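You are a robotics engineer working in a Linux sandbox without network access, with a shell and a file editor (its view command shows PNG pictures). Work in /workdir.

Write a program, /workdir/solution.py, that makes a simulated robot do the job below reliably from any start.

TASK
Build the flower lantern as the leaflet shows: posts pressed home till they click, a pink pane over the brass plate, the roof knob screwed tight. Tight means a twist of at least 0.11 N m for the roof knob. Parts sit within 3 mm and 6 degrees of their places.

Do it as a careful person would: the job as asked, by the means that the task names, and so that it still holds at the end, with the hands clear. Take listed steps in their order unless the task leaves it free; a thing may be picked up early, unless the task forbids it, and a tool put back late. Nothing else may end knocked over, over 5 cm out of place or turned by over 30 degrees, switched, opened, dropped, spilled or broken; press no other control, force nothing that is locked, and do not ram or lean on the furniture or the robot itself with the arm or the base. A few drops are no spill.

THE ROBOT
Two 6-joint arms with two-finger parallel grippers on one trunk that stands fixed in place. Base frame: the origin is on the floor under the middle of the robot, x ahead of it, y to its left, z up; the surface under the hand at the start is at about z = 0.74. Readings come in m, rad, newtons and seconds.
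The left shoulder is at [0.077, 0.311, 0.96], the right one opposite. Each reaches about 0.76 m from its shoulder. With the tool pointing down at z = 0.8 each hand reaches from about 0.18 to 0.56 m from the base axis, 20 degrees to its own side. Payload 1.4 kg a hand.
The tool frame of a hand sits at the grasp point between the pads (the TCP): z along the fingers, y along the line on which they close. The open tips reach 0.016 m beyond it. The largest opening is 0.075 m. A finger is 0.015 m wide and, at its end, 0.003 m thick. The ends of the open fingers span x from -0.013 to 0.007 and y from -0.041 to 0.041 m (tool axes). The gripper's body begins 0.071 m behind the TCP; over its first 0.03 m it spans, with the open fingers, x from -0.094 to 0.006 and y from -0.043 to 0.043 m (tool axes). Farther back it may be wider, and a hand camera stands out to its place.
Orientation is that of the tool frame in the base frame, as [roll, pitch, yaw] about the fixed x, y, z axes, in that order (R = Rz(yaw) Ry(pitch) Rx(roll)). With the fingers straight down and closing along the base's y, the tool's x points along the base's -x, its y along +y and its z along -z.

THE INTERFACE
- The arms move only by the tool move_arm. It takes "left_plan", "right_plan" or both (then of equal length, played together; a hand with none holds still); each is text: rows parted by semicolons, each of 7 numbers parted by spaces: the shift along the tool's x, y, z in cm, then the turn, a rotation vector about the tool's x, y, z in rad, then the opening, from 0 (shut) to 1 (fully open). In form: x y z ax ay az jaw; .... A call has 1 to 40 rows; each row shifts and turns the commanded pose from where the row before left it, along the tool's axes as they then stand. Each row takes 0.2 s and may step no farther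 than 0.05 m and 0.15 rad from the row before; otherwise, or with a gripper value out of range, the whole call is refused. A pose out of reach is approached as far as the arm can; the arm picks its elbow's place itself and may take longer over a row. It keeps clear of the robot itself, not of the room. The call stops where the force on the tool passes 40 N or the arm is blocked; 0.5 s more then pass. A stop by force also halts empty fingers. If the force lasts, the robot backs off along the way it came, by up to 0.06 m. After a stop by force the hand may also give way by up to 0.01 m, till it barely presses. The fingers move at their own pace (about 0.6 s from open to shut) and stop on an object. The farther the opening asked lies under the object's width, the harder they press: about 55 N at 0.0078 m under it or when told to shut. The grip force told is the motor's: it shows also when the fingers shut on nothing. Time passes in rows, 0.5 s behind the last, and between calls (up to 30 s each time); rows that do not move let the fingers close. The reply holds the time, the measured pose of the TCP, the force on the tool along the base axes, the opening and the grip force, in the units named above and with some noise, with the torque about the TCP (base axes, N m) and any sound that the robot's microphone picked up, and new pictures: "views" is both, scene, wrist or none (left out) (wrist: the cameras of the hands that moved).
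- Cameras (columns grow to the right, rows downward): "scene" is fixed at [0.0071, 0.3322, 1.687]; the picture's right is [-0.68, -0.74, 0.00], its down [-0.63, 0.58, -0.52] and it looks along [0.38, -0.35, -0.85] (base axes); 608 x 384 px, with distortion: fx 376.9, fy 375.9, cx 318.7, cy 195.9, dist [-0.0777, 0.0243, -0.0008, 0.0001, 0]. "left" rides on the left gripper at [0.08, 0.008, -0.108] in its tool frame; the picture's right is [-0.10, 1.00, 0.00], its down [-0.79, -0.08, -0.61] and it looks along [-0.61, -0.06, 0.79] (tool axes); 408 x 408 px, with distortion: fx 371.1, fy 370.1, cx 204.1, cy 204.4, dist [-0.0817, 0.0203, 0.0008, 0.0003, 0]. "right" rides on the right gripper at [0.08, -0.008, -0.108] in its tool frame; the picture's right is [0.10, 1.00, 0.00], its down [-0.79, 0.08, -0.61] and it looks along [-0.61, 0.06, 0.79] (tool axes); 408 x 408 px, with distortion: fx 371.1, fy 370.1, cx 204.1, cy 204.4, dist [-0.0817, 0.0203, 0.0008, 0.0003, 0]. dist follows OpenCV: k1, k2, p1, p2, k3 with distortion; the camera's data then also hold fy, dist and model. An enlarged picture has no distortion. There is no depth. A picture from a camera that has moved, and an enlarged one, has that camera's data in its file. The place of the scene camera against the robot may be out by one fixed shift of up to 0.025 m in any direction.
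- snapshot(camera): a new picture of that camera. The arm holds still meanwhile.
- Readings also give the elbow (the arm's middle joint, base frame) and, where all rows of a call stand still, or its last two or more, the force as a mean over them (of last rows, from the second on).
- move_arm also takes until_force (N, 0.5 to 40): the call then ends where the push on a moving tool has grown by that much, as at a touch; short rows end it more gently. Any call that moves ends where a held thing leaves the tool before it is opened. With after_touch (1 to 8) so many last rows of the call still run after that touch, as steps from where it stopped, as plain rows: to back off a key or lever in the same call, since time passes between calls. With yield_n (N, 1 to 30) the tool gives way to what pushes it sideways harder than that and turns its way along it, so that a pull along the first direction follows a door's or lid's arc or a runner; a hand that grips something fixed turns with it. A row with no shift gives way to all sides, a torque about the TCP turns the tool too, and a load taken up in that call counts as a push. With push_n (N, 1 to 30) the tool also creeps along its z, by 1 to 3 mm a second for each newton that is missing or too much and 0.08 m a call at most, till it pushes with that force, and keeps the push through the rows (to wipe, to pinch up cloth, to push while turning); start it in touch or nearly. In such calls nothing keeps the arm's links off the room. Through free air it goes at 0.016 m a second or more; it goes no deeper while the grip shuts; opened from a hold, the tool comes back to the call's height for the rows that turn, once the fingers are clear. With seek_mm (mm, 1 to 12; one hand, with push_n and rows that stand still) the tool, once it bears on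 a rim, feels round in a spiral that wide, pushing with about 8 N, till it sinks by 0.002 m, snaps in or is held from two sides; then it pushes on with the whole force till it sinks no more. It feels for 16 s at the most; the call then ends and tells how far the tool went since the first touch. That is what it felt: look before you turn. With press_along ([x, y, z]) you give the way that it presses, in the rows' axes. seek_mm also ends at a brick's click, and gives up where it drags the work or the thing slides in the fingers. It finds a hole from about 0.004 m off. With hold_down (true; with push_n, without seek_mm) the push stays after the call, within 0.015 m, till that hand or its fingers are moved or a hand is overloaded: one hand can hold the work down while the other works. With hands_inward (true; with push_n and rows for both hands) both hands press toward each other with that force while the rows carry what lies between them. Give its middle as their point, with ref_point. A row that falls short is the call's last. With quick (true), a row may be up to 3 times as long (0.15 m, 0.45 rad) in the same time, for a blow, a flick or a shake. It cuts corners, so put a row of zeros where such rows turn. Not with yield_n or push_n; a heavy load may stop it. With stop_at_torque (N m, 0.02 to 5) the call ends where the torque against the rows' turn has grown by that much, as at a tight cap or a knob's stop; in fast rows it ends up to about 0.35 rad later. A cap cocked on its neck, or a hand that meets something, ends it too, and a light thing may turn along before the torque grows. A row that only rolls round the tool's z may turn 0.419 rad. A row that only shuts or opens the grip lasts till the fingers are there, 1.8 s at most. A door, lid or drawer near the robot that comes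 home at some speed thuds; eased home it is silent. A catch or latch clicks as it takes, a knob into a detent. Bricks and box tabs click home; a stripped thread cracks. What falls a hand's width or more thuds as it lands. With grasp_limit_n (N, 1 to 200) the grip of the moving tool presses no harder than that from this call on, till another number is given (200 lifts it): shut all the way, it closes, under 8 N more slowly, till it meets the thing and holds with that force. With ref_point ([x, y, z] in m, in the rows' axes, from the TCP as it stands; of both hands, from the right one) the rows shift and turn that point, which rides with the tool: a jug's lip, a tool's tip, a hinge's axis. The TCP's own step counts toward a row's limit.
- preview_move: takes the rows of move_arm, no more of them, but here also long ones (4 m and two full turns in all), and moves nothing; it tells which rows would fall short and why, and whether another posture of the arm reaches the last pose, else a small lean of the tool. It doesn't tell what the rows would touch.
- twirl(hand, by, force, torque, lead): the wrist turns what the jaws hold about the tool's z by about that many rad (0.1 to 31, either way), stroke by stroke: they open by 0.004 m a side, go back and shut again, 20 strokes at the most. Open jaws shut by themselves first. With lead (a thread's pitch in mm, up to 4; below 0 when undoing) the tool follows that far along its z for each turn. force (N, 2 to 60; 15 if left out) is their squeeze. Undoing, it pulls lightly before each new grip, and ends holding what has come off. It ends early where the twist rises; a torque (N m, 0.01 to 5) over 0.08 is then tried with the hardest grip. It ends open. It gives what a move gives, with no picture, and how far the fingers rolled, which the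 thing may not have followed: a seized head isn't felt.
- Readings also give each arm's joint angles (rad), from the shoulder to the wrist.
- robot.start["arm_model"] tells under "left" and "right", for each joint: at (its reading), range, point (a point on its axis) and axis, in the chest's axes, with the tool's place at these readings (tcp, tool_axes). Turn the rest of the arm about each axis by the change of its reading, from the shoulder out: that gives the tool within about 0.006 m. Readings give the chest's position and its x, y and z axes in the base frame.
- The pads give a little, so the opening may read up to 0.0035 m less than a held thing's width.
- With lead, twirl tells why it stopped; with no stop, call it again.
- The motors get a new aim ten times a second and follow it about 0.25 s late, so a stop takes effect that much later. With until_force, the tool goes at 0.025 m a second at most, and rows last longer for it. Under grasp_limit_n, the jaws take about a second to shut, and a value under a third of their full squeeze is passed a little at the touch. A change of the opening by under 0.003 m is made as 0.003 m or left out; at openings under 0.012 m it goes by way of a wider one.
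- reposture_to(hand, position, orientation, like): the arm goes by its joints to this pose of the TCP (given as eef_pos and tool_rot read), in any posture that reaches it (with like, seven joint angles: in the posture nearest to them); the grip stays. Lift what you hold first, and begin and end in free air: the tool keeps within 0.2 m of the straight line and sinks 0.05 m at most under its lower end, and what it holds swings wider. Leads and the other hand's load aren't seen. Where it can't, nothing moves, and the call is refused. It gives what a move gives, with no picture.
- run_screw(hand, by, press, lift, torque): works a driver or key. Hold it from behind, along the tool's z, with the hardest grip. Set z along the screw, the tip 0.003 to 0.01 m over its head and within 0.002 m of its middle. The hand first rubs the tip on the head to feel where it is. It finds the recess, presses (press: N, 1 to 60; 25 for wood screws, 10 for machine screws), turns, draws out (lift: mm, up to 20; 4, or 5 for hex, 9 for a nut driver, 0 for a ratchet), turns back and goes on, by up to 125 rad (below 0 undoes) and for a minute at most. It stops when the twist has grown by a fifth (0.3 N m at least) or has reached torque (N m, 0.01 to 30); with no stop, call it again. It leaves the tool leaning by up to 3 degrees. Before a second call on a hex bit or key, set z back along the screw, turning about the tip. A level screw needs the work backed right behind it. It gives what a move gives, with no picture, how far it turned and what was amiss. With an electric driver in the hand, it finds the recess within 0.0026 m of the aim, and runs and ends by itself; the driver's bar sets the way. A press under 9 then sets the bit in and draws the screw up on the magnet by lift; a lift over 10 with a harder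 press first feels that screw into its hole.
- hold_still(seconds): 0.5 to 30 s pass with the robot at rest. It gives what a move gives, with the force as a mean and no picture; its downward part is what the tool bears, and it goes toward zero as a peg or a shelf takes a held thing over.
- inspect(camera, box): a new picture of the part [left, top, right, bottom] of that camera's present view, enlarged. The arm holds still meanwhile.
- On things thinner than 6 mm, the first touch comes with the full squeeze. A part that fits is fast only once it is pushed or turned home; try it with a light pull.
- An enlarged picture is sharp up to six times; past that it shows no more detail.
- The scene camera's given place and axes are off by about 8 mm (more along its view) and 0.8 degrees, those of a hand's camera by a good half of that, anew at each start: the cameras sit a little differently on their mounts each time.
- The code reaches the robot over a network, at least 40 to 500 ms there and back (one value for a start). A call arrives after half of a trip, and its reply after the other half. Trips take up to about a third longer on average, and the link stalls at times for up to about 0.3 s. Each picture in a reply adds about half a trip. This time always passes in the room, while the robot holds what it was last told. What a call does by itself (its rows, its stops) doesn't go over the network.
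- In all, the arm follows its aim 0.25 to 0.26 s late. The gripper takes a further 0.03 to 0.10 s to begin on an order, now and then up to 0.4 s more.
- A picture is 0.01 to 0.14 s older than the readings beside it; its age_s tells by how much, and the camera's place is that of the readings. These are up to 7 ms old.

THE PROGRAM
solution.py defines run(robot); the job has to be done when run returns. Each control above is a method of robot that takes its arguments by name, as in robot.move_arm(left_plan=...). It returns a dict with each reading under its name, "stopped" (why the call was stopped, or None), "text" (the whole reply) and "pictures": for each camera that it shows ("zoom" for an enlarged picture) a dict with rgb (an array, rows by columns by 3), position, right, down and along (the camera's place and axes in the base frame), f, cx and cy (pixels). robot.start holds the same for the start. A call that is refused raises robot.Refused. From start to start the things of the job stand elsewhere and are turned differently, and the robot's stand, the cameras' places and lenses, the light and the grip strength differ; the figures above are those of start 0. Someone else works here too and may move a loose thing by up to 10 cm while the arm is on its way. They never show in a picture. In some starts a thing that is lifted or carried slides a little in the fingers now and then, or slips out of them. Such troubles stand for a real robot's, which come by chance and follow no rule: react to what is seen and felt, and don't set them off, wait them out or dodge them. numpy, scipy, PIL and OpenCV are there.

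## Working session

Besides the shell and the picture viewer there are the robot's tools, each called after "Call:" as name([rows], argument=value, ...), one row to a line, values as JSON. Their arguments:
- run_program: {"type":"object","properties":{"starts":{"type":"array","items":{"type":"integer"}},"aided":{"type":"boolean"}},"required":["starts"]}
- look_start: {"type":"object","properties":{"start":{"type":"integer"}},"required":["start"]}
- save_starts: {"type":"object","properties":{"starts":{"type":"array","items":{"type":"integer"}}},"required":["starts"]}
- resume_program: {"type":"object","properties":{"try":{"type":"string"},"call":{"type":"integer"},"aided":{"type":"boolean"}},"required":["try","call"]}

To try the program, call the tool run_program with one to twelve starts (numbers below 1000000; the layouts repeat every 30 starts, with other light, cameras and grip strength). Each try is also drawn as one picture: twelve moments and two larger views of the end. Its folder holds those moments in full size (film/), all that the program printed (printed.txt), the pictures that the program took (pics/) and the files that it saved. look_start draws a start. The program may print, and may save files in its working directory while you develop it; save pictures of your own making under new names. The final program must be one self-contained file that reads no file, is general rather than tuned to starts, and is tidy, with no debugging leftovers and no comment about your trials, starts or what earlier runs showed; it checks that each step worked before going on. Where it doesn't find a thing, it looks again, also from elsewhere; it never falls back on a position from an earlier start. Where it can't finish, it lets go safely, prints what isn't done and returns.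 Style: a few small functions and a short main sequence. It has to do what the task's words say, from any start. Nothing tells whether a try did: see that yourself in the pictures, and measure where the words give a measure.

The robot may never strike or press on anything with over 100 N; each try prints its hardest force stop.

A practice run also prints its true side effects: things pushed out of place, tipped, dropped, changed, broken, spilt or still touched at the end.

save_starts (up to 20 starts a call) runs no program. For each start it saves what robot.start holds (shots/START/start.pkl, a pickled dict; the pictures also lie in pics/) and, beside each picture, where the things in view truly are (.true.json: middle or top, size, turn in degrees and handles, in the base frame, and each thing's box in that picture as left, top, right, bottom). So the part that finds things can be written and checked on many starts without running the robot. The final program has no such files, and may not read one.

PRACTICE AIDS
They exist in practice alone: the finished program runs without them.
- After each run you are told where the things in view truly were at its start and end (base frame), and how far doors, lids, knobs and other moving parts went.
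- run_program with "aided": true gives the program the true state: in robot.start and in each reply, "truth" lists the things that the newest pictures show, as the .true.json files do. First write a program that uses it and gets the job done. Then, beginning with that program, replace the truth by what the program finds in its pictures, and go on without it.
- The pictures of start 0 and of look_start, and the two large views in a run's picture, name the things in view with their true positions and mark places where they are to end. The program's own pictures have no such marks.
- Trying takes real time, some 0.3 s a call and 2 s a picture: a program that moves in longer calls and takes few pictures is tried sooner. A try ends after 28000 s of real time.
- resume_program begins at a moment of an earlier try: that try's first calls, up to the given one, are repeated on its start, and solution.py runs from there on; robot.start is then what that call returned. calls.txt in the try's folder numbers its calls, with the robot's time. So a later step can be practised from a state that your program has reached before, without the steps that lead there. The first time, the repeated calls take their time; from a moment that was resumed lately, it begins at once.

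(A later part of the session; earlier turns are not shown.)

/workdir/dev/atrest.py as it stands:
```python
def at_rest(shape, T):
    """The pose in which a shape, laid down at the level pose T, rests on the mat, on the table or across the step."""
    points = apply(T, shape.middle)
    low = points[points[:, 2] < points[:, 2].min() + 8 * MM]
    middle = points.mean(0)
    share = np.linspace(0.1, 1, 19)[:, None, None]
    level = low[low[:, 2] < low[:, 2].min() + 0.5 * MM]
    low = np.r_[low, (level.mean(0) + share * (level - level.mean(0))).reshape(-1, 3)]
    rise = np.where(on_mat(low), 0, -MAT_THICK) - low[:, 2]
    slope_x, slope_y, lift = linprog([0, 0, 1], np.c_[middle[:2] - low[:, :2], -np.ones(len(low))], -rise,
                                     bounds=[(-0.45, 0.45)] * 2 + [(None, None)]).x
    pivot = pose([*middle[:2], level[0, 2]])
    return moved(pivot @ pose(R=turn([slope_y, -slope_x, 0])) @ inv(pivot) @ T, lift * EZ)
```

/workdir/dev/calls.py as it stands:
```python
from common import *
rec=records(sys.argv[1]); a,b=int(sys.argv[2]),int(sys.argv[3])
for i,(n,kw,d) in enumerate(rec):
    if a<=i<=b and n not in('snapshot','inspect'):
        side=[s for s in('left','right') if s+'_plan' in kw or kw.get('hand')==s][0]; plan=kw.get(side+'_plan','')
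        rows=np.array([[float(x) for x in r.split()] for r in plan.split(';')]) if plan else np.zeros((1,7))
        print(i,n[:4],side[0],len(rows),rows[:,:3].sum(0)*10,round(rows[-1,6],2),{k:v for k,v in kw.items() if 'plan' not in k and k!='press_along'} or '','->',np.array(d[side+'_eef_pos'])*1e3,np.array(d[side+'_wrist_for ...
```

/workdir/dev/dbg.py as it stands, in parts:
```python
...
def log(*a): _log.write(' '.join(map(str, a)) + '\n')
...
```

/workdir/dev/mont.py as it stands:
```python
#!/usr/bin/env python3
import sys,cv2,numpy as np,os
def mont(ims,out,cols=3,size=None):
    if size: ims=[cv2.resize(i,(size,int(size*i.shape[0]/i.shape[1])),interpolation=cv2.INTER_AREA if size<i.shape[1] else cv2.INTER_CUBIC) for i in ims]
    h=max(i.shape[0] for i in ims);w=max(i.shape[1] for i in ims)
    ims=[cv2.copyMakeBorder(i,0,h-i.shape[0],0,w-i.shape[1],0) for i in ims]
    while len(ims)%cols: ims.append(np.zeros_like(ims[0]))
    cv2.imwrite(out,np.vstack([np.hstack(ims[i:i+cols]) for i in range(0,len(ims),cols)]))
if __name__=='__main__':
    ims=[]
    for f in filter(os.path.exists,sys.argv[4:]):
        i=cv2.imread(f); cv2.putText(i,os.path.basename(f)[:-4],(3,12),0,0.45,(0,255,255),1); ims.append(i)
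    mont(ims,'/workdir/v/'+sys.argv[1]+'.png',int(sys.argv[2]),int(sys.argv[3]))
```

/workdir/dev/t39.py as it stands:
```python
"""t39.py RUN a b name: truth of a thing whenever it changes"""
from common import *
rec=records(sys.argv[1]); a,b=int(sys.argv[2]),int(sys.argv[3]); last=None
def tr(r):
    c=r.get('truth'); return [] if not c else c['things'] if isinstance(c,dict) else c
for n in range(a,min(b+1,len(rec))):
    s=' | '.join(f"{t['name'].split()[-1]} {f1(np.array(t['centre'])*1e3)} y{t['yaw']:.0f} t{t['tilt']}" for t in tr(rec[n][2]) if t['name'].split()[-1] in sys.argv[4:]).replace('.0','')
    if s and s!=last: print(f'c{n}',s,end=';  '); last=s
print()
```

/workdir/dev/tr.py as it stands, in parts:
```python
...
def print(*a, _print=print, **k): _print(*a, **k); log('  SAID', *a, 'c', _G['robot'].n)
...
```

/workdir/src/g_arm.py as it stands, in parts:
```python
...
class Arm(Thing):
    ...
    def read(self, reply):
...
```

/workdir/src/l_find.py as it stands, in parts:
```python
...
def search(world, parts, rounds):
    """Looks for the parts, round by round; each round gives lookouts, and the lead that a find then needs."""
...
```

```bash
cd /workdir/dev; sed -n 260,372p ../runs/043_start82/log.txt | sed 's/-0\.0\b/0/g; s/\b0\.0\b/0/g; s/\b0\./\./g' | cut -c1-150; python3 t39.py 043_start82 460 560 pane base| cut -c1-260 | head -30
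```

```text
== pane c 385 t 562.0
  chose right  tilt 10.0 -9.6,0,87.0 headings 0,-.1
  n0386 pick r board 107/109  .4,.9,0,-.1,.1,-.1
  settled pane .86 .3,-1.2,.1,1.2,-.2,-.4
  n0390 pick r board 96/98  .4,.8,0,-.1,.1,-.1 | pane 29/33 -.3,.9,0,.2,0,.1
  picked True .0024 .7,0,1.1,.1,0,.1
  n0394 watch r board 370/380  .2,.5,-.2,0,0,-.1 | base 37/64 -.1,.1,0,0,0,.1 | pane 48/54 0,0,0,0,0,0
  n0397 watch r board 446/461  .2,0,-.1,-.1,.1,0 | base 86/120 0,-.1,0,0,0,0 | pane 89/120 0,-.1,-.1,0,0,-.2
  n0402 watch r board 441/458  -.6,-.9,.2,.1,0,.3 | base 81/111 0,0,0,0,0,0 | pane 81/122 0,-.1,0,-.1,0,-.1
  n0409 watch r board 446/464  -.3,-.3,-.1,0,0,0 | base 82/115 .1,0,0,0,0,0 | pane 94/122 0,-.1,0,0,0,-.1
  aligned -.1,-.1,100.2,0,-.1,0 3.0,.2,.9
  pushed 5 -1.0,-.3,91.2,0,-.1,0 -.6,.3,-.6
  n0413 watch r board 346/351  -.1,0,0,0,0,0 | base 40/73 -.1,0,0,0,0,0 | pane 41/45 0,0,0,0,0,0
  entered -.8,-.2,91.2,0,-.1,.1 -.6,.3,-.6
  n0416 watch r board 299/305  .2,.6,-.4,-.1,0,-.1 | base 44/82 .1,0,0,0,0,0 | pane 30/35 0,0,0,0,0,0
  n0420 watch r board 242/247  -.1,.3,-.3,0,0,-.1 | base 32/75 0,-.1,0,0,0,0 | pane 20/20 0,0,0,0,0,0
  n0423 watch r board 199/204  -.4,-.2,-.2,0,0,.1 | base 31/71 .1,.1,0,0,0,0 | pane 7/9 0,0,0,0,0,0
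  pushed 5 -1.3,-.1,-.5,0,.1,0 -1.2,-.6,6.9
  sunk -1.3,-.1,-.5,0,.1,0 -1.2,-.6,6.9
  n0428 release r board 228/234  -.4,-.6,.2,.1,0,.2 | base 32/80 -.1,.2,0,0,0,0
  settled pane .76 0,-.3,.2,0,-.1,.3
  FINAL pane -.6,-.6,0,0,0,.3
== pane c 428 t 609.0
  chose right  tilt 10.0 -9.6,0,87.0 headings 0,90.0
  n0429 pick r board 78/79  .4,-.4,-.2,0,.1,.2
  settled pane .86 .2,.2,.1,1.9,-.2,.4
  n0434 pick r board 77/80  .3,.2,0,0,.1,0 | pane 31/33 -.3,.1,0,-.3,0,.4
  picked True .0024 -.7,-.3,0,-.3,0,.3
  n0438 watch r board 338/345  0,-.3,-.3,.1,.1,-.1 | base 39/52 .2,-.2,0,0,0,.1 | pane 50/55 0,0,0,.1,0,-.1
  n0443 watch r board 363/371  -.2,-.2,-.2,.1,.1,0 | base 76/101 .2,0,0,0,0,.1 | pane 118/125 0,0,.2,0,0,-.1
  aligned -.2,-.1,100.8,.1,0,0 3.0,1.6,.5
  pushed 5 -.1,.6,93.8,.1,0,.1 2.8,.3,.6
  n0447 watch r board 306/313  .1,-.2,-.4,0,0,.1 | base 41/57 -.2,.2,0,0,0,0 | pane 45/49 -.1,0,0,0,.1,0
  entered -.5,.3,94.2,.1,.1,0 2.8,.3,.6
  n0451 watch r board 247/252  -.1,0,-.6,.1,0,-.1 | base 42/68 .1,0,0,0,0,0 | pane 29/35 0,0,0,0,0,0
  n0454 watch r board 161/166  .2,-.2,-.2,0,0,.1 | base 38/66 -.1,.1,0,0,0,.1 | pane 22/23 0,0,0,0,0,0
  n0457 watch r board 73/76  0,-.3,-.3,.1,0,0 | base 32/58 .1,.2,0,0,0,0 | pane 7/9 0,0,0,0,0,0
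  pushed 5 -.7,.3,-.1,-.1,.2,-.1 -.4,-.2,6.6
  sunk -.7,.3,-.1,-.1,.2,-.1 -.4,-.2,6.6
  n0462 release r board 154/156  -.8,.2,.1,0,-.1,-.2 | base 38/66 .1,-.5,0,0,0,0
  settled pane .88 0,-.3,-.3,.2,-.2,0
  FINAL pane .1,0,0,0,0,.1
== pane c 462 t 651.4
  chose right  tilt 10.0 -19.6,0,75.0 headings 0,.1
  n0463 pick r board 89/90  .6,-.4,-.3,0,.1,.2
  settled pane .84 .3,-1.0,.1,1.2,-.2,-.3
  n0467 pick r board 82/83  -.1,1.0,.1,-.1,0,-.1 | pane 18/29 .2,-1.3,0,-.4,.2,1.0
  picked True .0024 0,2.8,-.2,-.1,-.1,.7
  n0471 watch r board 303/312  0,.7,-.1,-.1,0,-.1 | base 29/38 -.3,0,0,0,0,0 | pane 30/47 0,.1,0,.1,0,.1
  n0475 watch r board 360/379  -.2,-.8,-.1,0,0,.2 | base 57/76 -.1,.2,0,0,0,.1 | pane 56/103 -.1,-.1,0,-.2,.1,.1
  n0484 watch r board 354/372  -.2,-.3,0,.1,0,0 | base 57/77 -.1,-.1,0,0,0,0 | pane 48/103 -.2,.3,-.2,.2,.2,-.1
  aligned -.4,.1,100.0,.2,.2,-.2 1.1,.1,.4
  pushed 5 -.6,.3,99.6,.3,.1,-.2 2.7,.8,7.2
  n0488 watch r board 285/295  -.4,.1,-.2,0,-.1,0 | base 28/40 .1,.1,0,0,0,-.1 | pane 19/47 -.1,-.1,0,-.1,0,0
  n0497 watch r board 370/386  .3,.7,-.3,-.1,0,0 | base 58/79 0,-.1,0,0,0,.1 | pane 43/99 .1,.3,.1,.1,-.1,0
  n0502 watch r board 368/384  .1,.1,-.2,0,0,-.1 | base 59/77 .1,0,0,0,0,0 | pane 54/99 -.2,-.7,-.1,-.4,.2,-.3
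  n0508 watch r board 370/386  .1,0,.2,.1,0,.1 | base 58/76 -.1,0,0,0,0,0 | pane 46/99 -.1,.4,-.1,.3,.1,0
  aligned -.2,.4,99.7,.4,.1,0 2.7,1.8,.8
  pushed 5 .2,.6,97.6,.5,-.2,0 4.1,.5,6.3
  n0512 watch r board 295/301  -.2,-.1,-.1,0,0,0 | base 28/37 .1,.1,0,0,0,-.1 | pane 18/41 0,0,0,0,0,0
  n0517 watch r board 367/386  .5,-.3,.3,0,.1,0 | base 54/76 .1,0,0,0,0,.1 | pane 47/99 -.1,.2,-.1,.1,.1,-.1
  aligned -.4,0,99.9,.4,.4,-.1 2.7,.7,1.3
  pushed 5 -1.9,.2,96.6,.3,.2,0 4.3,2.0,7.0
  n0521 watch r board 295/304  -.4,-.2,-.5,-.1,-.1,.1 | base 27/37 -.2,.1,0,0,0,-.1 | pane 15/41 0,-.1,0,0,0,0
  n0525 watch r board 370/386  .1,-.1,.1,0,0,0 | base 52/72 0,-.2,0,0,0,.1 | pane 44/99 -.1,.2,-.1,.1,0,-.1
  aligned -.4,0,100.1,.4,0,-.2 -3.4,-1.6,-2.4
  pushed 5 -.9,0,97.0,.4,.1,-.1 2.9,.1,10.1
  n0529 watch r board 296/302  -.3,.1,-.4,-.1,-.1,0 | base 26/37 .2,0,0,0,0,-.1 | pane 16/41 0,-.1,0,0,0,0
  n0533 watch r board 366/383  .1,-.5,.1,.1,0,.1 | base 56/75 -.3,0,0,0,0,.1 | pane 47/99 0,.2,0,.1,0,-.1
  aligned 0,-.1,100.6,.2,.1,-.2 -3.7,-1.1,-2.6
  pushed 5 -.9,-.5,96.9,.1,.4,-.2 3.4,1.3,8.9
  n0537 watch r board 292/302  -.4,.5,-.3,-.1,-.1,-.1 | base 27/37 .2,-.1,0,0,0,-.1 | pane 19/41 0,-.1,0,0,0,0
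  SAID Trying again, as the pane did not go into its place. c 539
  FIND ['pane', 'base'] c 539
  n0541 look_from l board 156/184  -.3,.7,-.4,-.1,-.1,0
  n0543 look_from l board 157/164  -.1,0,0,.1,.1,.1
  n0545 look_from l board 122/134  -.1,0,.1,0,0,0
  located base lead .50 1.29 3 on None -123.7,-63.3,11.7 lean .2 yaw 0
##### panes c 546 cpu 226 real 1599
== pane c 546 t 740.6
  FINAL pane .6,0,0,0,0,0
== pane c 546 t 740.6
  FINAL pane -.6,-.6,0,0,0,.3
== pane c 546 t 740.6
  FINAL pane .1,0,0,0,0,.1
== pane c 546 t 740.6
  chose right  tilt 10.7 -21.4,3.0,77.7 headings -.4,0
  n0549 watch r board 316/322  -.2,.2,-.1,-.1,-.1,0 | base 30/38 .4,.4,0,0,0,0 | pane 22/43 0,-.1,0,0,0,-.1
  n0559 watch r board 363/381  .1,-.1,.3,0,0,.1 | base 59/73 -.4,0,0,0,0,0 | pane 42/91 .1,.1,-.1,0,-.1,.2
  n0564 watch r board 365/385  .3,.7,-.1,-.1,0,-.1 | base 57/79 .1,0,0,0,0,0 | pane 54/99 .1,.5,0,.4,-.1,.1
  n0572 watch r board 368/382  0,.3,-.1,-.1,-.1,0 | base 52/75 .1,0,0,0,0,0 | pane 47/99 -.2,.2,-.1,.1,.2,0
  aligned .2,.3,100.9,.2,0,0 -2.0,-1.4,-1.3
  pushed 5 .6,1.9,96.4,.4,.1,-.1 .3,.3,1.9
  n0576 watch r board 286/299  -.1,.6,-.2,-.2,-.1,0 | base 27/36 0,0,0,0,0,-.1 | pane 29/41 0,0,0,0,0,.1
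  n0584 watch r board 363/383  .1,.2,.4,0,0,.1 | base 59/73 -.3,-.1,0,0,0,.2 | pane 57/99 -.1,-.6,-.1,-.3,.1,-.2
  n0591 watch r board 374/391  .4,.8,.1,0,0,-.1 | base 54/74 .2,-.1,0,0,0,0 | pane 54/97 0,.5,0,.3,0,.1
  n0603 watch r board 380/392  -.5,-1.8,-.4,.2,-.1,.2 | base 55/68 -.1,.2,0,0,0,-.1 | pane 44/99 0,0,0,-.1,0,0
  n0615 watch r board 369/388  -.1,-.2,-.1,0,0,.1 | base 52/71 0,0,0,0,0,0 | pane 46/99 -.1,.2,-.1,.1,.1,0
  aligned -.1,.8,101.4,.2,0,.1 .4,-.8,1.2
  pushed 5 .2,1.7,95.7,.5,0,0 -.6,0,1.1
  n0619 watch r board 288/300  .1,.9,0,-.2,0,-.1 | base 28/37 .1,-.1,0,0,0,-.1 | pane 25/41 0,0,0,0,0,0
  n0629 watch r board 370/384  -.5,-1.4,-.1,.2,-.2,.1 | base 59/76 0,.2,0,0,0,0 | pane 71/99 0,.5,0,.2,0,.3
  n0638 watch r board 361/378  -.7,-1.2,-.3,.1,-.2,.1 | base 60/74 -.2,0,0,0,0,0 | pane 49/74 0,-.2,0,-.2,0,0
  n0645 watch r board 364/380  -.7,-1.6,-.3,.3,-.2,.1 | base 57/76 0,0,0,0,0,0 | pane 51/74 0,-.1,0,-.2,0,0
  n0651 watch r board 369/385  -.5,-.6,-.3,.1,-.2,0 | base 57/72 0,.1,0,0,0,0 | pane 80/99 0,.1,0,0,0,.4
  aligned 1.4,-1.3,101.2,-.2,-.4,.3 4.6,-.8,15.7
  pushed 5 1.6,-.7,101.5,-.1,-.4,.4 -2.7,-3.8,7.1
  n0655 watch r board 291/300  .1,-.1,.2,0,0,0 | base 30/39 .1,.2,0,0,0,-.1 | pane 35/45 0,0,0,0,0,-.1
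  n0665 watch r board 374/388  -.1,0,-.1,-.1,-.1,0 | base 50/70 -.1,-.2,0,0,0,.1 | pane 41/99 0,.3,0,.2,0,0
  n0671 watch r board 370/382  .4,.3,.4,0,0,0 | base 57/72 .1,0,0,0,0,0 | pane 46/99 .1,.2,.1,.1,-.1,0
  aligned .4,.3,99.8,.1,.1,-.1 .9,.3,-1.5
  pushed 5 1.0,2.3,94.1,.6,-.2,-.1 1.3,1.5,1.7
  n0675 watch r board 285/301  -.2,.4,.2,-.1,-.1,0 | base 27/37 0,0,0,0,0,-.1 | pane 20/41 0,0,0,0,0,0
c460 pane 414,-163,821 y90 t0 | pane 369,-119,821 y0 t0 | pane 536,-432,797 y0 t2 | pane 324,-163,821 y90 t0 | base 369,-163,763 y-90 t0;  c467 pane 414,-163,821 y90 t0 | pane 369,-119,821 y0 t0 | pane 536,-431,797 y0 t1 | pane 324,-163,821 y90 t0 | base 369,-
```

```bash
cd /workdir/dev; cat > pk.py <<'E'
import glob,re,sys,collections,numpy as np
np.set_printoptions(precision=1,suppress=True,linewidth=200)
D=collections.defaultdict(list)
for f in sorted(sum((glob.glob(f'/workdir/runs/{g}*/log.txt') for g in sys.argv[1:]),[])):
    L=open(f).read().split('\n')
    for i,l in enumerate(L):
        if 'picked True' in l:
            m=re.search(r'n(\d+) pick (\w) .*\| (\w+) (\d+)/(\d+)',L[i-1]) or re.search(r'n(\d+) pick (\w) .*\| (\w+) (\d+)/(\d+)',L[i-2])
            if not m: continue
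            v=[float(x) for x in l.split()[-1].split(',')]
            D[m[3]].append((v,f.split('/')[3],m[1],m[2],m[4]+'/'+m[5]))
for k,v in D.items():
    a=np.array([x[0] for x in v]); print(k,len(a),'mean',a.mean(0),'sd',a.std(0))
    for x in v:
        if abs(x[0][1])>1.2 or abs(x[0][3])>1.5 or (abs(x[0][5])>2 and k in('pane','post','frame')): print('    ',*x)
E
python3 pk.py 035 036 042 043; ./mont.py a1 2 600 ../runs/043_start82/n0467a.jpg ../runs/043_start82/n0484a.jpg
```

```text
cup 24 mean [ 0.2 -0.1 -0.1 -0.2  0.2 -0.1] sd [1.5 0.3 1.3 0.2 0.6 0.2]
candle 22 mean [-0.4 -0.  -0.2 -0.1  0.5 -0. ] sd [1.1 0.2 0.8 0.6 0.5 0.2]
     [-0.8, 0.5, -1.2, -2.5, 2.0, 0.3] 036_start109 0067 l 29/56
knob 52 mean [ 0.4 -0.  -0.2  0.   0.  -0. ] sd [0.9 0.4 0.8 0.3 0.3 0.2]
     [0.5, -1.3, -0.6, 0.2, 0.3, 0.0] 042_start87 0111 r 0/0
     [-0.2, -1.6, -0.9, 0.3, -0.2, -0.3] 043_start62 0580 r 1/30
base 23 mean [ 0.1  0.1 -0.2  0.2  0.3 -0.1] sd [0.6 0.2 0.6 0.2 0.3 0.2]
post 160 mean [-0.3  0.   0.2  0.2  0.1 -0.1] sd [1.1 0.2 0.8 0.5 0.3 0.4]
pane 80 mean [ 0.1  0.   0.4 -0.2 -0.   0.1] sd [0.7 0.4 0.9 0.2 0.3 0.3]
     [-0.1, 2.2, 0.1, 0.8, 0.3, -1.1] 035_start61 0422 r 14/33
     [-0.0, 2.8, -0.2, -0.1, -0.1, 0.7] 043_start82 0467 r 18/29
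frame 17 mean [ 0.1  0.1 -0.6 -0.1  0.1  0. ] sd [0.8 0.1 0.4 0.2 0.2 0.2]
roof 18 mean [-0.1 -0.  -0.1 -0.  -0.1 -0. ] sd [0.6 0.1 0.6 0.2 0.2 0.3]
```

View /workdir/v/a1.png

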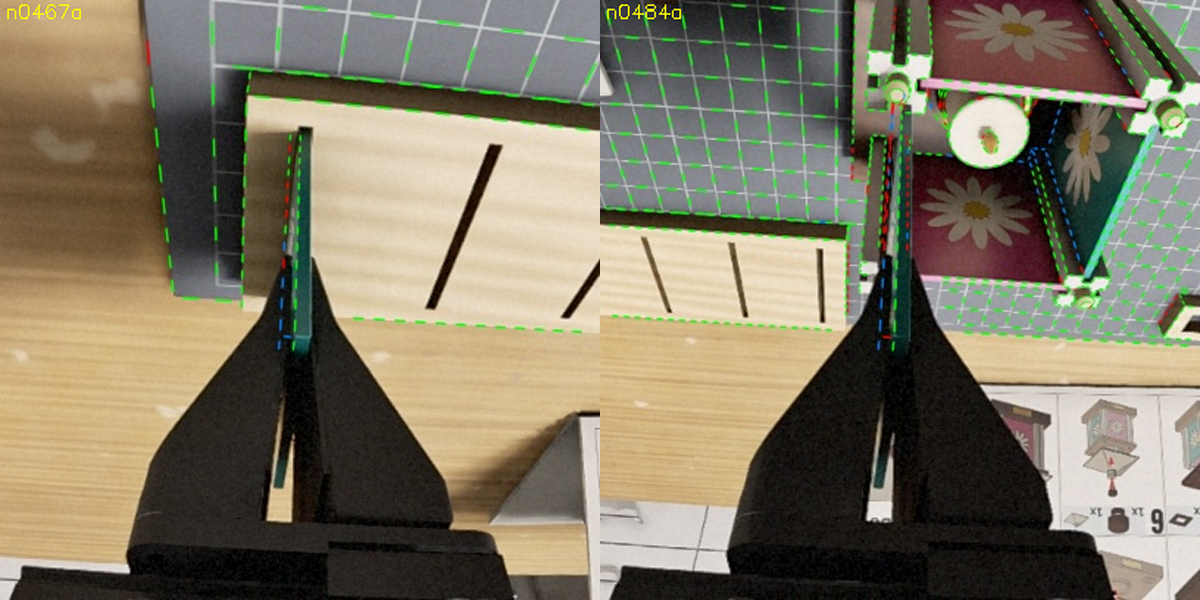

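```bash
cd /workdir/dev; sed -n 372,456p ../runs/043_start82/log.txt | grep -v "passed its limit\|look_from" | sed 's/-0\.0\b/0/g; s/\b0\.0\b/0/g; s/\b0\./\./g' | cut -c1-150; python3 calls.py 043_start82 672 690 | cut -c1-200
```

```text
  n0675 watch r board 285/301  -.2,.4,.2,-.1,-.1,0 | base 27/37 0,0,0,0,0,-.1 | pane 20/41 0,0,0,0,0,0
  entered 1.3,2.8,94.0,.7,-.2,0 1.3,1.5,1.7
  n0685 watch r board 0/0 ADRIFT .3,-.4,-.1,.1,0,-.1 | base 9/35 .5,.1,0,0,0,0 | pane 9/32 0,.2,0,.1,0,0
  SHIFTED 0,-.9,0,-.3,0,.1
  n0695 watch r board 0/0 ADRIFT -.3,.6,.2,-.1,-.1,0 | base 13/25 -.5,-.9,0,0,0,-.7 | pane 25/37 0,-.1,0,0,0,.1
  n0705 watch r board 172/182  -1.2,0,-.9,0,-.3,.2 | base 26/30 -.6,0,0,0,0,-.4 | pane 28/39 0,0,0,-.1,0,0
  n0715 watch r board 0/0 ADRIFT -.1,0,0,.1,0,0 | base 7/23 -.2,-.5,0,0,0,.6 | pane 24/35 0,0,0,0,0,0
  SHIFTED 0,-.7,0,-.3,0,.1
  n0725 watch r board 160/174  -.8,.7,-.7,-.2,-.2,-.1 | base 21/23 .4,.4,0,0,0,-.5 | pane 27/39 0,-.1,0,0,0,0
  n0735 watch r board 164/174  -1.1,.5,-1.1,-.1,-.3,0 | base 17/22 .2,-.1,0,0,0,0 | pane 30/39 0,0,0,0,0,0
  sunk 41.5,3.7,59.9,.8,-8.7,.2 -4.4,-1.1,15.5
  n0739 release r board 250/259  .1,-.4,.4,0,0,.2 | base 25/33 -.4,.4,0,0,0,0
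  settled pane .57 -9.5,-.8,-60.0,-.8,8.6,0
  SAID Trying again, as the pane does not sit in its place. c 739
  FIND ['pane'] c 739
  located pane lead .09 .09 3 on base -129.8,-115.8,72.6 lean .4 yaw -3.9
  located pane lead .05 .50 16 on base -125.7,-108.8,92.9 lean 1.1 yaw -1.3
  located pane lead .07 .48 19 on base -121.9,-100.4,72.8 lean 1.0 yaw .3
  located pane lead .06 .50 28 on base -121.6,-100.8,72.8 lean .4 yaw .2
  located pane lead .12 .52 31 on base -129.7,-114.6,73.0 lean .2 yaw 3.0
##### panes c 805 cpu 475 real 2401
674 move r 5 [0. 0. 0.] 0.0 {'push_n': 5} -> [ 346.7 -207.4  944.9] [1.3 1.5 1.7] 0.0024  
676 move r 2 [ 4.56 -1.37 20.46] 0.0  -> [ 358.4 -207.6  930.4] [ 3.4 -0.7 19.4] 0.0028  
677 move r 2 [11.31 -1.08  8.86] 0.0  -> [ 363.5 -207.4  920.3] [ 6.1 -0.4 19. ] 0.0024  
678 move r 2 [13.02 -1.23  1.  ] 0.0  -> [ 364.9 -207.2  918.3] [ 7.2 -0.7 21.6] 0.0024  
679 move r 2 [13.57 -1.4  -0.6 ] 0.0  -> [ 362.5 -208.1  916.7] [11.   0.5 23.7] 0.0024  
680 move r 2 [11.72 -0.74 -1.24] 0.0  -> [ 361.8 -207.8  916. ] [ 9.  -1.1 20.4] 0.0024  
681 move r 2 [11.1  -0.95 -1.58] 0.0  -> [ 360.  -208.2  916.4] [13.6  0.4 22.5] 0.0024  
682 move r 2 [ 9.97 -0.61 -0.99] 0.0  -> [ 358.8 -208.4  915.9] [13.3  1.2 26.1] 0.0024  
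683 move r 2 [ 9.11 -0.43 -1.1 ] 0.0  -> [ 356.4 -208.5  916.2] [14.7  1.3 29.8] 0.0024  
684 move r 2 [ 7.54 -0.34 -0.5 ] 0.0  -> [ 354.4 -209.   916.3] [12.8 -1.3 30. ] 0.0024  
686 move r 2 [ 9.96  0.58 18.6 ] 0.0  -> [ 368.3 -206.1  921.1] [-1.6 -1.1  8.9] 0.0024 stopped in row 2 (right hand): the force on the tool passed its limit at 48 N (the readings are from after the s
687 move r 2 [21.73 -2.27 18.7 ] 0.0  -> [ 370.1 -206.7  919.9] [-1.9 -0.3 10.3] 0.0024 stopped in row 2 (right hand): the force on the tool passed its limit at 47 N (the readings are from after the s
688 move r 2 [23.09 -1.88 17.24] 0.0  -> [ 370.2 -206.5  919. ] [-3.5 -1.1  7.4] 0.0024 stopped in row 2 (right hand): the force on the tool passed its limit at 43 N (the readings are from after the s
689 move r 2 [23.06 -2.04 16.5 ] 0.0  -> [ 370.5 -206.2  918.5] [-3.7 -1.1  8.2] 0.0024 stopped in row 2 (right hand): the force on the tool passed its limit at 47 N (the readings are from after the s
690 move r 2 [23.18 -2.18 16.06] 0.0  -> [ 370.8 -206.6  918.3] [-3.  -0.9  8.4] 0.0024 stopped in row 2 (right hand): the force on the tool passed its limit at 44 N (the readings are from after the s
```

```bash
cd /workdir/dev; sed -n 463,490p ../runs/043_start82/log.txt | grep -v "passed its limit\|look_from" | sed 's/-0\.0\b/0/g; s/\b0\.0\b/0/g; s/\b0\./\./g' | cut -c1-150; grep -h "picked True" ../runs/04[23]*/log.txt ../runs/036*/log.txt | awk '{printf "%.4f\n",$3}' | sort -n | uniq -c | awk '{printf "%s:%s ",$2,$1}'; echo; sed -n 1,60p common.py | cut -c1-200
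```

```text
== pane c 805 t 1171.3
  chose right  tilt 10.0 -9.6,0,87.0 headings 3.0,-.9
  n0806 pick r board 154/184  -.3,.4,-.1,-.1,-.1,-.2
  settled pane .61 -3.8,.9,0,-.1,-.2,1.0
  n0808 pick r board 148/178  -.1,-1.3,.1,.2,0,.2
  settled pane .64 .1,.9,0,.9,0,.4
  n0812 pick r board 116/144  .2,.5,.1,-.1,.1,-.2 | pane 23/29 .1,.7,0,-.1,.1,1.6
  picked True 0 .6,.4,0,0,0,1.5
  n0816 watch r board 296/325  .1,0,0,0,0,0 | base 21/37 0,0,0,0,0,.1 | pane 16/54 0,0,0,0,0,0
  SHIFTED 1.5,.3,-.8,-.1,-1.4,-.3
  n0821 watch r board 346/410  -.2,-.6,0,0,-.1,.2 | base 40/78 .1,0,0,0,0,0 | pane 42/115 0,-.5,0,-.3,0,-.2
  n0828 watch r board 361/413  .1,.1,.5,.1,.1,0 | base 43/76 0,-.2,0,0,0,0 | pane 42/123 0,.2,0,.1,0,0
  aligned -.4,.5,100.2,.2,.2,0 2.4,.7,.6
  pushed 5 -1.7,.3,93.5,0,.4,.1 2.1,.5,1.6
  SHIFTED -5.7,0,-4.9,.2,4.5,.1
  n0832 watch r board 277/313  -.1,0,-.1,0,0,0 | base 18/38 .1,.2,0,0,0,-.1 | pane 19/46 0,.1,0,.1,0,0
  entered -7.3,.3,88.8,.3,4.8,.4 2.1,.5,1.6
  n0836 watch r board 209/240  .2,-.1,.2,0,.1,0 | base 18/32 -.3,-.1,0,0,0,0 | pane 18/32 0,0,0,0,0,0
  n0840 watch r board 135/167  -.1,-.2,-.1,0,0,.1 | base 11/25 .1,.1,0,0,0,0 | pane 4/16 0,-.1,0,0,0,0
  n0843 watch r board 123/151  -.2,0,0,0,-.1,0 | base 13/27 .2,-.2,0,0,0,0 | pane 2/7 0,0,0,0,0,0
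  pushed 5 -.6,-.8,-5.2,-.1,-.1,-.1 0,.6,2.1
  pushed 8 -.9,-.7,-13.8,-.1,-.1,-.1 0,0,2.1
  SAID Trying again, as the pane found nothing to stand on. c 845
  FIND ['pane', 'base'] c 845
  located base lead .53 1.30 3 on None -124.4,-64.1,11.6 lean .1 yaw -.9
0.0000:1 0.0023:12 0.0024:22 0.0025:33 0.0026:4 0.0191:17 0.0192:81 0.0193:35 0.0194:10 0.0195:2 0.0260:3 0.0261:7 0.0262:14 0.0263:3 0.0264:12 0.0265:1 0.0266:1 0.0267:4 0.0268:7 0.0269:4 0.0270:5 0.0271:1 0.0279:1 0.0280:3 0.0281:7 0.0282:3 0.0283:1 0.0344:1 0.0345:1 0.0346:2 0.0347:2 0.0348:9 0.0349:4 0.0350:1 0.0419:1 0.0420:2 0.0421:1 0.0422:4 0.0424:2 0.0425:1 0.0426:2 0.0428:3 0.0429:2 0.0430:1 0.0431:1 0.0432:2 0.0552:9 0.0553:2 0.0554:3 0.0555:6 
import sys,pickle,glob,json,time
sys.path.insert(0,'/workdir/dev')
for f in sorted(glob.glob('/workdir/src/*.py')): exec(compile(open(f).read(),f,'exec'))
from mont import mont
from scipy.optimize import linprog
exec(open("/workdir/dev/atrest.py").read())
np.set_printoptions(precision=2,suppress=True,linewidth=200)
def campose(p):
    u,_,v=np.linalg.svd(np.c_[p['right'],p['down'],p['along']]); return pose(p['position'],u@v)
def load(run): return {n:(p,a) for n,p,a in pickle.load(open(f'/workdir/runs/{run}/log.pkl','rb'))}
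def rectify(v,x0,x1,y0,y1,z=0,res=1.0):
    X,Y=np.meshgrid(np.arange(x1,x0,-res),np.arange(y1,y0,-res),indexing='ij')
    px=v.project(np.dstack([X,Y,np.full_like(X,z)])*MM)
    return (v.colours(px)*v.inside(px)[...,None]).astype(np.uint8)[...,::-1]
def gam(rgb): return (255*(np.asarray(rgb)/255.)**0.6).astype(np.uint8)
def draw(fit,view,k=2,things=None):
    im=cv2.resize(gam(view.rgb)[...,::-1],None,fx=k,fy=k,interpolation=cv2.INTER_CUBIC).copy()
    for e in fit.edges:
        if e.view is not view: continue
        s=e.thing.shape
        a,b=(view.project(apply(e.thing.T,s.middle[e.index]+t*s.half[e.index])) for t in(-.5,.5))
        for p,q,m in zip(a,b,e.miss):
            c=(0,255,0) if abs(m)<1 else (0,0,255) if np.isfinite(m) else (255,128,0)
            cv2.line(im,tuple((((p+.5)*k-.5)*16).astype(int)),tuple((((q+.5)*k-.5)*16).astype(int)),c,1,cv2.LINE_AA,4)
    return im
def records(run):
    out=[]
    with open(glob.glob(f'/workdir/runs/{run}*/rec.pkl')[0],'rb') as f:
        while True:
            try: out.append(pickle.load(f))
            except Exception: return out
def unpack(d):
    d=dict(d); d['pictures']={c:{**p,'rgb':cv2.imdecode(p['rgb'],1)} for c,p in d['pictures'].items()}; return d
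class Diverged(BaseException): pass
class Replay:
    class Refused(Exception): pass
    def __init__(self,run): self.rec=records(run); self.start=unpack(self.rec[0][2]); self.n=0
    def __getattr__(self,name):
        def call(**kw):
            self.n+=1
            if self.n>=len(self.rec) or self.rec[self.n][0]!=name: raise Diverged(self.n,name)
            return unpack(self.rec[self.n][2])
        return call
import os
_src=open('/workdir/dev/dbg.py').read()
for _a,_b in (('def f1','def truths'),('def overlay','_states = open'),('def read_states','def resumed'),('def seat_err','def tilt_of')): exec(_src[_src.index(_a):_src.index(_b)])
def tilt_of(T): return np.arctan2(-T[2, 0], -T[2, 2]) / DEG
def offline(run, call=None):
    """World at a checkpoint of a run; the robot replays the calls that follow."""
    run=os.path.basename(glob.glob(f'/workdir/runs/{run}*')[0])
    R=Replay(run); n,tag,st=[s for s in read_states(run) if call is None or s[0]<=call][-1]
    W=World(R); load_state(W,st); R.n=n
    for a in W.arms: a.read([r[2] for r in R.rec[:n+1] if 'left_opening' in r[2]][-1])
    return W,R
```

```bash
cd /workdir/dev; cat > around <<'E'
#!/bin/bash
# around RUN PATTERN before after
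f=$(ls -d /workdir/runs/$1*)/log.txt
grep -v "look_from" $f | grep -m${5:-1} -B${3:-10} -A${4:-4} "$2" | sed 's/-0\.0\b/0/g; s/\b0\.0\b/0/g; s/\b0\./\./g' | cut -c1-150
E
chmod +x around; ./around 043_start62 "SAID Try" 14 3; echo; ./around 043_start82 "SAID Try" 14 3
```

```text
  picked True .0192 -.4,.1,.1,.1,.1,-.5
  SHIFTED -.9,.1,.2,0,.4,0
  n0261 watch l board 44/45  .9,1.0,-.3,-.2,.2,0 | base 29/43 .7,-.5,0,0,0,.2 | post 62/74 -.1,0,0,0,.1,0
  n0267 watch l board 52/55  .7,-.2,.2,0,.2,.1 | base 28/70 -.1,1.3,0,0,0,-.3 | post 83/101 0,.1,0,0,0,.1
  n0273 watch l board 51/54  .6,-.5,-.1,0,.2,0 | base 32/69 .1,-.1,0,0,0,0 | post 86/101 0,0,0,0,0,.1
  n0278 watch l board 53/55  -.2,-.5,-.1,0,0,.1 | base 40/73 .1,-.5,0,0,0,.1 | post 88/101 0,.1,0,0,0,.1
  aligned -.4,-.2,13.1,.1,0,-.3 .6,-.9,.9
  pushed 5 .2,.1,2.8,.2,0,-.2 -.2,-.4,1.7
  n0281 watch l board 38/40  .5,.3,-.2,-.1,.1,0 | base 27/43 -.2,.4,0,0,0,-.1 | post 55/67 0,0,0,0,0,0
  entered .1,.8,2.9,.2,.1,-.1 -.2,-.4,1.7
  pushed 5 .7,1.2,1.4,.5,-.1,-.1 1.3,-1.3,6.7
  sunk .7,1.2,1.4,.5,-.1,-.1 1.3,-1.3,6.7
  n0286 release l board 49/50  .1,-1.1,.8,.1,.1,.1 | base 27/51 .4,-.6,0,0,0,0
  settled post .91 3.6,-.2,-1.7,-.4,.2,.2
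  SAID Trying again, as the post does not sit in its place. c 286
  FIND ['post'] c 286
  located post lead .77 1.07 3 on base -168.9,-259.4,69.9 lean .1 yaw .3
##### posts c 293 cpu 136 real 1007

  n0260 pick l board 92/95  .3,-.5,-.5,.1,0,0
  settled post .92 .4,0,.2,0,-.5,-.2
  n0265 pick l board 72/76  .1,-.1,-.2,0,0,0 | post 48/65 -.4,-.4,.2,.3,.2,-.1
  picked True .0192 -1.2,0,-.7,.2,-.3,0
  n0269 watch l board 126/132  1.6,.6,.7,0,.3,-.1 | base 23/26 .3,-.4,0,0,0,.1 | post 69/87 .1,0,-.2,0,-.1,-.1
  n0274 watch l board 136/147  -.6,.2,-.5,-.1,0,.2 | base 42/56 .5,-.2,0,0,0,0 | post 81/98 -.5,.1,-.4,.1,.4,0
  aligned -.1,-.3,11.6,0,.4,-.3 -4.4,7.8,-.8
  pushed 5 -.1,-.5,1.2,0,.4,-.3 -4.3,6.4,-.9
  n0277 watch l board 114/122  .3,.4,-.1,0,0,-.1 | base 21/31 -.3,.1,0,0,0,0 | post 46/63 0,0,0,0,0,0
  entered -.2,.1,1.2,0,.4,-.2 -4.3,6.4,-.9
  pushed 5 .5,.1,-.4,-.1,.1,-.2 1.5,-1.9,5.7
  sunk .5,.1,-.4,-.1,.1,-.2 1.5,-1.9,5.7
  n0282 release l board 112/118  0,-.9,.7,.1,.1,.1 | base 25/38 -.1,.2,0,0,0,0
  settled post .86 2.7,.1,0,0,-.1,.3
  SAID Trying again, as the post does not sit in its place. c 282
  FIND ['post'] c 282
  located post lead .76 1.08 3 on base -168.4,-108.7,70.0 lean 0 yaw -89.7
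##### posts c 289 cpu 185 real 1116
```

```bash
cd /workdir/dev; ./around 043_start63 "SAID Try" 26 3 | grep -v watch; echo; ./around 043_start72 "SAID Trying again, as the post" 30 3| grep -v watch; sed -n 1,40p t34.py | cut -c1-220; cat t39.py | cut -c1-220
```

```text
  aligned -1.0,1.5,13.1,.2,0,.1 6.5,-1.8,5.3
  pushed 5 -.9,1.3,12.9,.2,0,-.1 4.1,.2,6.4
  SHIFTED -6.0,.4,.4,.2,3.0,0
  aligned .2,-.1,11.9,.1,0,-.2 -.2,.5,-2.0
  pushed 5 3.6,-1.7,7.6,-.2,-.8,-.4 3.4,-2.1,8.5
  aligned -.7,-.1,12.6,-.1,.1,.1 2.9,-2.1,1.9
  pushed 5 -.4,-1.5,8.0,-.5,-.2,-.1 2.7,-1.2,7.8
  aligned .1,-.7,13.2,-.1,-.1,.2 1.6,-1.9,-1.1
  pushed 5 2.3,-1.4,7.5,-.3,-.5,.4 1.0,.4,8.1
  aligned -.2,.6,12.8,-.1,0,-.2 -1.3,2.6,.1
  pushed 5 -1.0,-.9,8.7,-.3,.2,-.2 2.2,-.8,7.8
  SAID Trying again, as the post did not go into its place. c 255
  FIND ['post', 'base'] c 255
  located base lead .42 1.34 3 on None -125.1,-86.4,11.9 lean 0 yaw -.2
== aside post c 262

  aligned -.4,.7,12.2,-.1,.4,.7 3.5,-5.8,-.7
  pushed 5 -.1,.5,7.7,0,.2,.7 1.7,.2,5.4
  aligned .8,.4,13.0,0,-.4,.6 -.4,-.4,1.4
  pushed 5 -.1,-.6,9.8,-.2,-.3,.5 1.6,-1.9,7.6
  SHIFTED -.7,.1,.7,0,.2,0
  aligned .2,-.3,12.1,0,0,-.5 .2,-1.2,-1.5
  pushed 5 1.0,-.9,9.4,-.1,-.3,-.5 4.0,-4.6,7.0
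  aligned .7,.2,13.4,-.2,-.1,.4 .9,-1.1,-.9
  pushed 5 2.1,.4,8.2,-.1,-.4,.5 3.5,-4.3,8.7
  aligned .1,.2,12.4,0,-.2,0 .2,-.4,.6
  pushed 5 -.6,-1.5,9.1,-.1,-.2,-.1 3.7,-3.4,7.6
  SAID Trying again, as the post did not go into its place. c 323
  FIND ['base', 'post'] c 323
  located base lead .28 1.24 3 on None -122.8,-59.3,11.9 lean .2 yaw 0
  located base lead .44 1.23 13 on None -122.7,-59.2,12.0 lean .3 yaw -.1
"""t34.py RUN a b names...: estimate against truth at checkpoints (board frame)"""
from common import *
run=os.path.basename(glob.glob(f'/workdir/runs/{sys.argv[1]}*')[0]); a,b=int(sys.argv[2]),int(sys.argv[3]); names=sys.argv[4:]
rec=records(run); R=Replay(run); W=World(R)
def tr(r):
    c=r.get('truth'); return [] if not c else c['things'] if isinstance(c,dict) else c
t0={t['name'].split()[-1]:t for t in tr(rec[0][2])}
if a==0: print(tr(rec[0][2])[:3])
for n,tag,st in read_states(run):
    if a<=n<=b and tag=='look':
        load_state(W,st); out=[]
        r=next((rec[k][2] for k in (n,n+1) if k<len(rec) and tr(rec[k][2])),{})
        for t in tr(r):
            k=t['name'].split()[-1]
            if k in names: out.append(f"{k} true {f1(np.array(t['centre'])/MM)} y{t.get('turn')} t{t.get('tilt')}")
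        for p in W.loose:
            if p.name in names: out.append(f"est {p.name} {f1(p.T[:3,3]/MM)} y{yaw_of(p.T)/DEG:.1f}")
        print(n,' | '.join(out))
"""t39.py RUN a b name: truth of a thing whenever it changes"""
from common import *
rec=records(sys.argv[1]); a,b=int(sys.argv[2]),int(sys.argv[3]); last=None
def tr(r):
    c=r.get('truth'); return [] if not c else c['things'] if isinstance(c,dict) else c
for n in range(a,min(b+1,len(rec))):
    s=' | '.join(f"{t['name'].split()[-1]} {f1(np.array(t['centre'])*1e3)} y{t['yaw']:.0f} t{t['tilt']}" for t in tr(rec[n][2]) if t['name'].split()[-1] in sys.argv[4:]).replace('.0','')
    if s and s!=last: print(f'c{n}',s,end=';  '); last=s
print()
```

```bash
cd /workdir/dev; cat tries.py | cut -c1-200; python3 tries.py '04[23]*'
```

```text
"""tries.py RUNGLOB...: pushes needed to enter, per placement"""
import sys,glob,re
for g in sys.argv[1:]:
  for f in sorted(glob.glob(f'/workdir/runs/{g}*/log.txt')):
    out=[];name=None;n=0;al=0
    for l in open(f):
        if l.startswith('== '): name=l.split()[1][:4];n=0
        if l.startswith('##### knob'): name='KNOB';n=0
        if l.startswith('  aligned'): n+=1
        if l.startswith('  entered'): out.append(f'{name}{n if n>1 else ""}');n=0
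    if n: out.append(f'{name}{n}!')
    print(f.split('/')[-2],' '.join(out))
042_start100 cup cand post post post post pane pane pane pane fram roof KNOB
042_start87 cup cand post post post post pane pane pane pane fram roof KNOB
043_start109 cup cand post4 post post post pane pane pane pane fram roof KNOB
043_start62 cup cand post post post post pane pane pane pane fram roof KNOB2
043_start63 cup cand post4 post post2 post pane pane pane pane fram roof KNOB
043_start65 cup cand post post post post pane pane pane pane fram roof KNOB
043_start69 cup cand post post post2 post pane pane pane pane fram roof KNOB
043_start72 cup cand post2 post post post pane pane3 pane pane fram roof KNOB
043_start73 cup cand post post post post pane pane pane pane fram roof KNOB
043_start77 cup cand post post2 post post2 pane pane pane pane fram roof KNOB
043_start82 cup cand post post3 post post pane pane pane pane4 pane pane pane pane
043_start88 
```

```bash
cd /workdir/dev; ./around 043_start63 "SAID Try" 48 0 | head -36;  python3 t39.py 043_start63 150 256 base | cut -c1-900
```

```text
  n0124 pick r board 27/35  .2,.5,-.1,-.1,0,-.1 | base 82/96 0,.3,.2,.1,-.2,0
  picked True .0553 .3,.1,-.9,.3,.3,-.3
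  n0128 watch r board 50/51  .5,.2,0,0,.1,-.2 | base 71/96 0,0,0,0,0,0
  pushed 5 -.6,-.5,-.4,.1,.1,.5 -3.5,-2.9,4.2
  pushed 5 -.5,-.6,-.4,.1,.1,.5 -3.8,-3.0,4.6
  sunk -.5,-.6,-.4,.1,.1,.5 -3.8,-3.0,4.6
  n0135 release r board 119/120  -.1,-1.0,.4,.1,.2,.3 | base 104/128 .3,-.8,0,0,0,-.2
  settled base .80 0,-.1,.1,-.1,-.1,-.1
  settled cup .74 .1,0,-.1,0,.1,0
  settled candle .49 0,0,-.1,0,0,0
  FINAL base -.4,-1.3,0,0,0,.2
##### posts c 135 cpu 115 real 724
== post c 135 t 209.3
  chose left  tilt 40.0 -5.8,0,72.8 headings 0,-89.8
  n0137 pick l board 71/71  1.4,.2,-1.6,.1,.1,.1
  settled post .84 -.3,-.3,-.3,.2,-.7,-1.5
  n0143 pick l board 59/65  0,-.9,-.7,.1,.1,.2 | post 42/50 -.2,.2,0,.4,-.2,-1.0
  picked True .0193 .1,-.3,.8,-.3,.3,-.8
  n0147 watch l board 159/161  1.9,1.4,-.6,-.3,.5,.2 | base 24/26 .2,0,0,0,0,.2 | post 59/70 0,0,0,0,0,0
  n0152 watch l board 186/188  .7,.9,-.8,-.3,.2,.1 | base 40/47 -.3,0,0,0,0,-.4 | post 84/113 0,.1,0,0,0,-.1
  n0159 watch l board 186/188  .4,1.1,-.9,-.2,.1,0 | base 40/47 -.1,0,0,0,0,0 | post 83/113 0,.1,0,0,0,-.1
  n0163 watch l board 184/185  .3,1.1,-.7,-.2,.1,-.1 | base 41/47 0,-.1,0,0,0,0 | post 88/113 0,.1,0,0,0,0
  n0168 watch l board 184/187  .6,.9,-.5,-.1,.1,0 | base 41/47 -.1,-.2,0,0,0,0 | post 83/113 0,.1,0,0,0,0
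  aligned -1.0,1.5,13.1,.2,0,.1 6.5,-1.8,5.3
  pushed 5 -.9,1.3,12.9,.2,0,-.1 4.1,.2,6.4
  n0171 watch l board 155/156  -.1,.3,-.3,0,0,-.1 | base 25/26 .2,0,0,0,0,-.2 | post 55/70 0,0,0,0,0,0
  SHIFTED -6.0,.4,.4,.2,3.0,0
  n0180 watch l board 181/183  -.3,-2.1,1.6,.2,.1,.2 | base 34/40 .1,.2,0,0,0,0 | post 97/124 0,.1,0,.1,0,0
  n0186 watch l board 181/185  .3,-.4,.9,0,.1,.1 | base 48/52 .1,0,0,0,0,.3 | post 95/124 0,0,0,0,0,0
  aligned .2,-.1,11.9,.1,0,-.2 -.2,.5,-2.0
  pushed 5 3.6,-1.7,7.6,-.2,-.8,-.4 3.4,-2.1,8.5
  n0189 watch l board 145/153  -1.2,2.3,-1.3,-.5,-.1,0 | base 24/25 .3,-.2,0,0,0,-.7 | post 66/79 0,0,0,0,0,0
  n0195 watch l board 182/185  .7,.4,.1,0,0,-.1 | base 45/53 -.2,0,0,0,0,.7 | post 96/124 .1,0,0,0,-.1,0
  n0206 watch l board 184/188  .5,0,.4,0,.1,0 | base 39/44 0,0,0,0,0,.1 | post 96/124 .1,0,0,0,-.1,0
  n0217 watch l board 183/187  .2,.4,-.1,0,0,0 | base 46/51 0,0,0,0,0,-.1 | post 97/124 0,0,0,0,0,0
  aligned -.7,-.1,12.6,-.1,.1,.1 2.9,-2.1,1.9
c150 base 368,-136,763 y-90 t0;  
```

```bash
cd /workdir/dev; python3 t39.py 043_start63 140 256 post | sed 's/post 553,[0-9]*,807 y-90 t0//g; s/|//g' | cut -c1-1200; ./mont.py a1 3 420 ../runs/043_start63/n0147a.jpg ../runs/043_start63/n0168a.jpg ../runs/043_start63/n0168b.jpg ../runs/043_start63/n0180a.jpg ../runs/043_start63/n0186b.jpg ../runs/043_start63/n0189a.jpg; python3 calls.py 043_start63 147 172 | cut -c1-130
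```

```text
c140       ;  c143       post 553,99,807 y-92 t1;  c145       post 553,99,827 y-92 t1;  c146       post 411,-177,839 y180 t0;  c148       post 413,-180,833 y-179 t1;  c149       post 414,-182,831 y-179 t0;  c150       post 414,-182,830 y-179 t0;  c172       post 413,-183,831 y-179 t1;  c174       post 411,-183,833 y-180 t0;  c175       post 409,-182,831 y-180 t1;  c176       post 408,-180,831 y-180 t1;  c177       post 409,-181,833 y-180 t1;  c178       post 410,-179,831 y180 t0;  c182       post 412,-179,831 y-180 t1;  c183       post 413,-181,832 y-179 t2;  c184       post 412,-181,832 y-180 t3;  c185       post 413,-181,833 y-180 t3;  c188       post 414,-182,831 y-180 t4;  c191       post 414,-183,831 y-180 t4;  c192       post 414,-182,833 y-180 t3;  c193       post 413,-181,831 y180 t3;  c196       post 413,-181,832 y180 t3;  c197       post 413,-180,830 y-180 t2;  c198       post 413,-179,831 y-180 t2;  c199       post 413,-180,831 y-179 t3;  c200       post 414,-181,833 y-179 t3;  c201       post 415,-182,837 y-179 t3;  c202       post 414,-182,836 y-179 t3;  c203       post 413,-180,833 y-179 t3;  c204       post 413,-180,832 y-179 t3;  c205       post 413,-180,830 y-179 t
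148 move l 2 [0.86 1.3  7.14] 0.0  -> [ 407.5 -180.5  859.1] [-5.8  7.  -0.7] 0.0193  
149 move l 2 [0.9  0.69 2.03] 0.0  -> [ 407.9 -182.   856.6] [-4.8  5.8 -0.4] 0.0193  
150 move l 2 [ 0.59  0.41 -0.03] 0.0  -> [ 408.1 -181.8  856.5] [ 0.9 -0.3  1.4] 0.0193  
151 move l 2 [0.46 0.28 0.  ] 0.0  -> [ 408.2 -181.7  856.4] [ 1.8 -1.4  2. ] 0.0193  
154 move l 2 [-0.26 -0.89  0.67] 0.0  -> [ 407.4 -181.9  856.2] [ 5.2 -4.7  4.2] 0.0193  
155 move l 2 [-0.2  -0.29  0.37] 0.0  -> [ 407.5 -182.1  855.8] [-6.1  7.8  1.5] 0.0193  
156 move l 2 [-0.26 -0.33  0.04] 0.0  -> [ 408.  -181.8  855.9] [-7.9  7.9  0.7] 0.0193  
157 move l 2 [-0.31 -0.54  0.19] 0.0  -> [ 408.  -181.8  855.9] [-6.8  7.5  0.8] 0.0193  
158 move l 2 [-0.3  -0.51  0.17] 0.0  -> [ 407.4 -182.3  856. ] [-2.5  4.4  1.7] 0.0193  
161 move l 2 [-0.26 -0.85  0.66] 0.0  -> [ 407.5 -182.3  855.7] [1.  2.5 3.6] 0.0193  
162 move l 2 [-0.25 -0.61  0.33] 0.0  -> [ 407.1 -182.6  855.7] [ 4.2 -0.8  4.9] 0.0193  
165 move l 2 [-0.37 -1.04  0.73] 0.0  -> [ 406.8 -183.   855.8] [ 6.3 -2.1  5.5] 0.0193  
166 move l 2 [-0.02 -0.56  0.44] 0.0  -> [ 406.7 -183.2  855.9] [ 5.8 -1.5  6.9] 0.0193  
167 move l 2 [ 0.25 -0.32  0.32] 0.0  -> [ 406.6 -183.2  855.9] [ 6.5 -1.8  5.3] 0.0193  
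170 move l 5 [0. 0. 0.] 0.0 {'push_n': 5} -> [ 406.5 -183.3  855.8] [4.1 0.2 6.4] 0.0193  
172 move l 2 [-1.19  0.01 -1.38] 0.0  -> [ 406.5 -183.9  856.1] [-6.  11.2  0.7] 0.0193  
```

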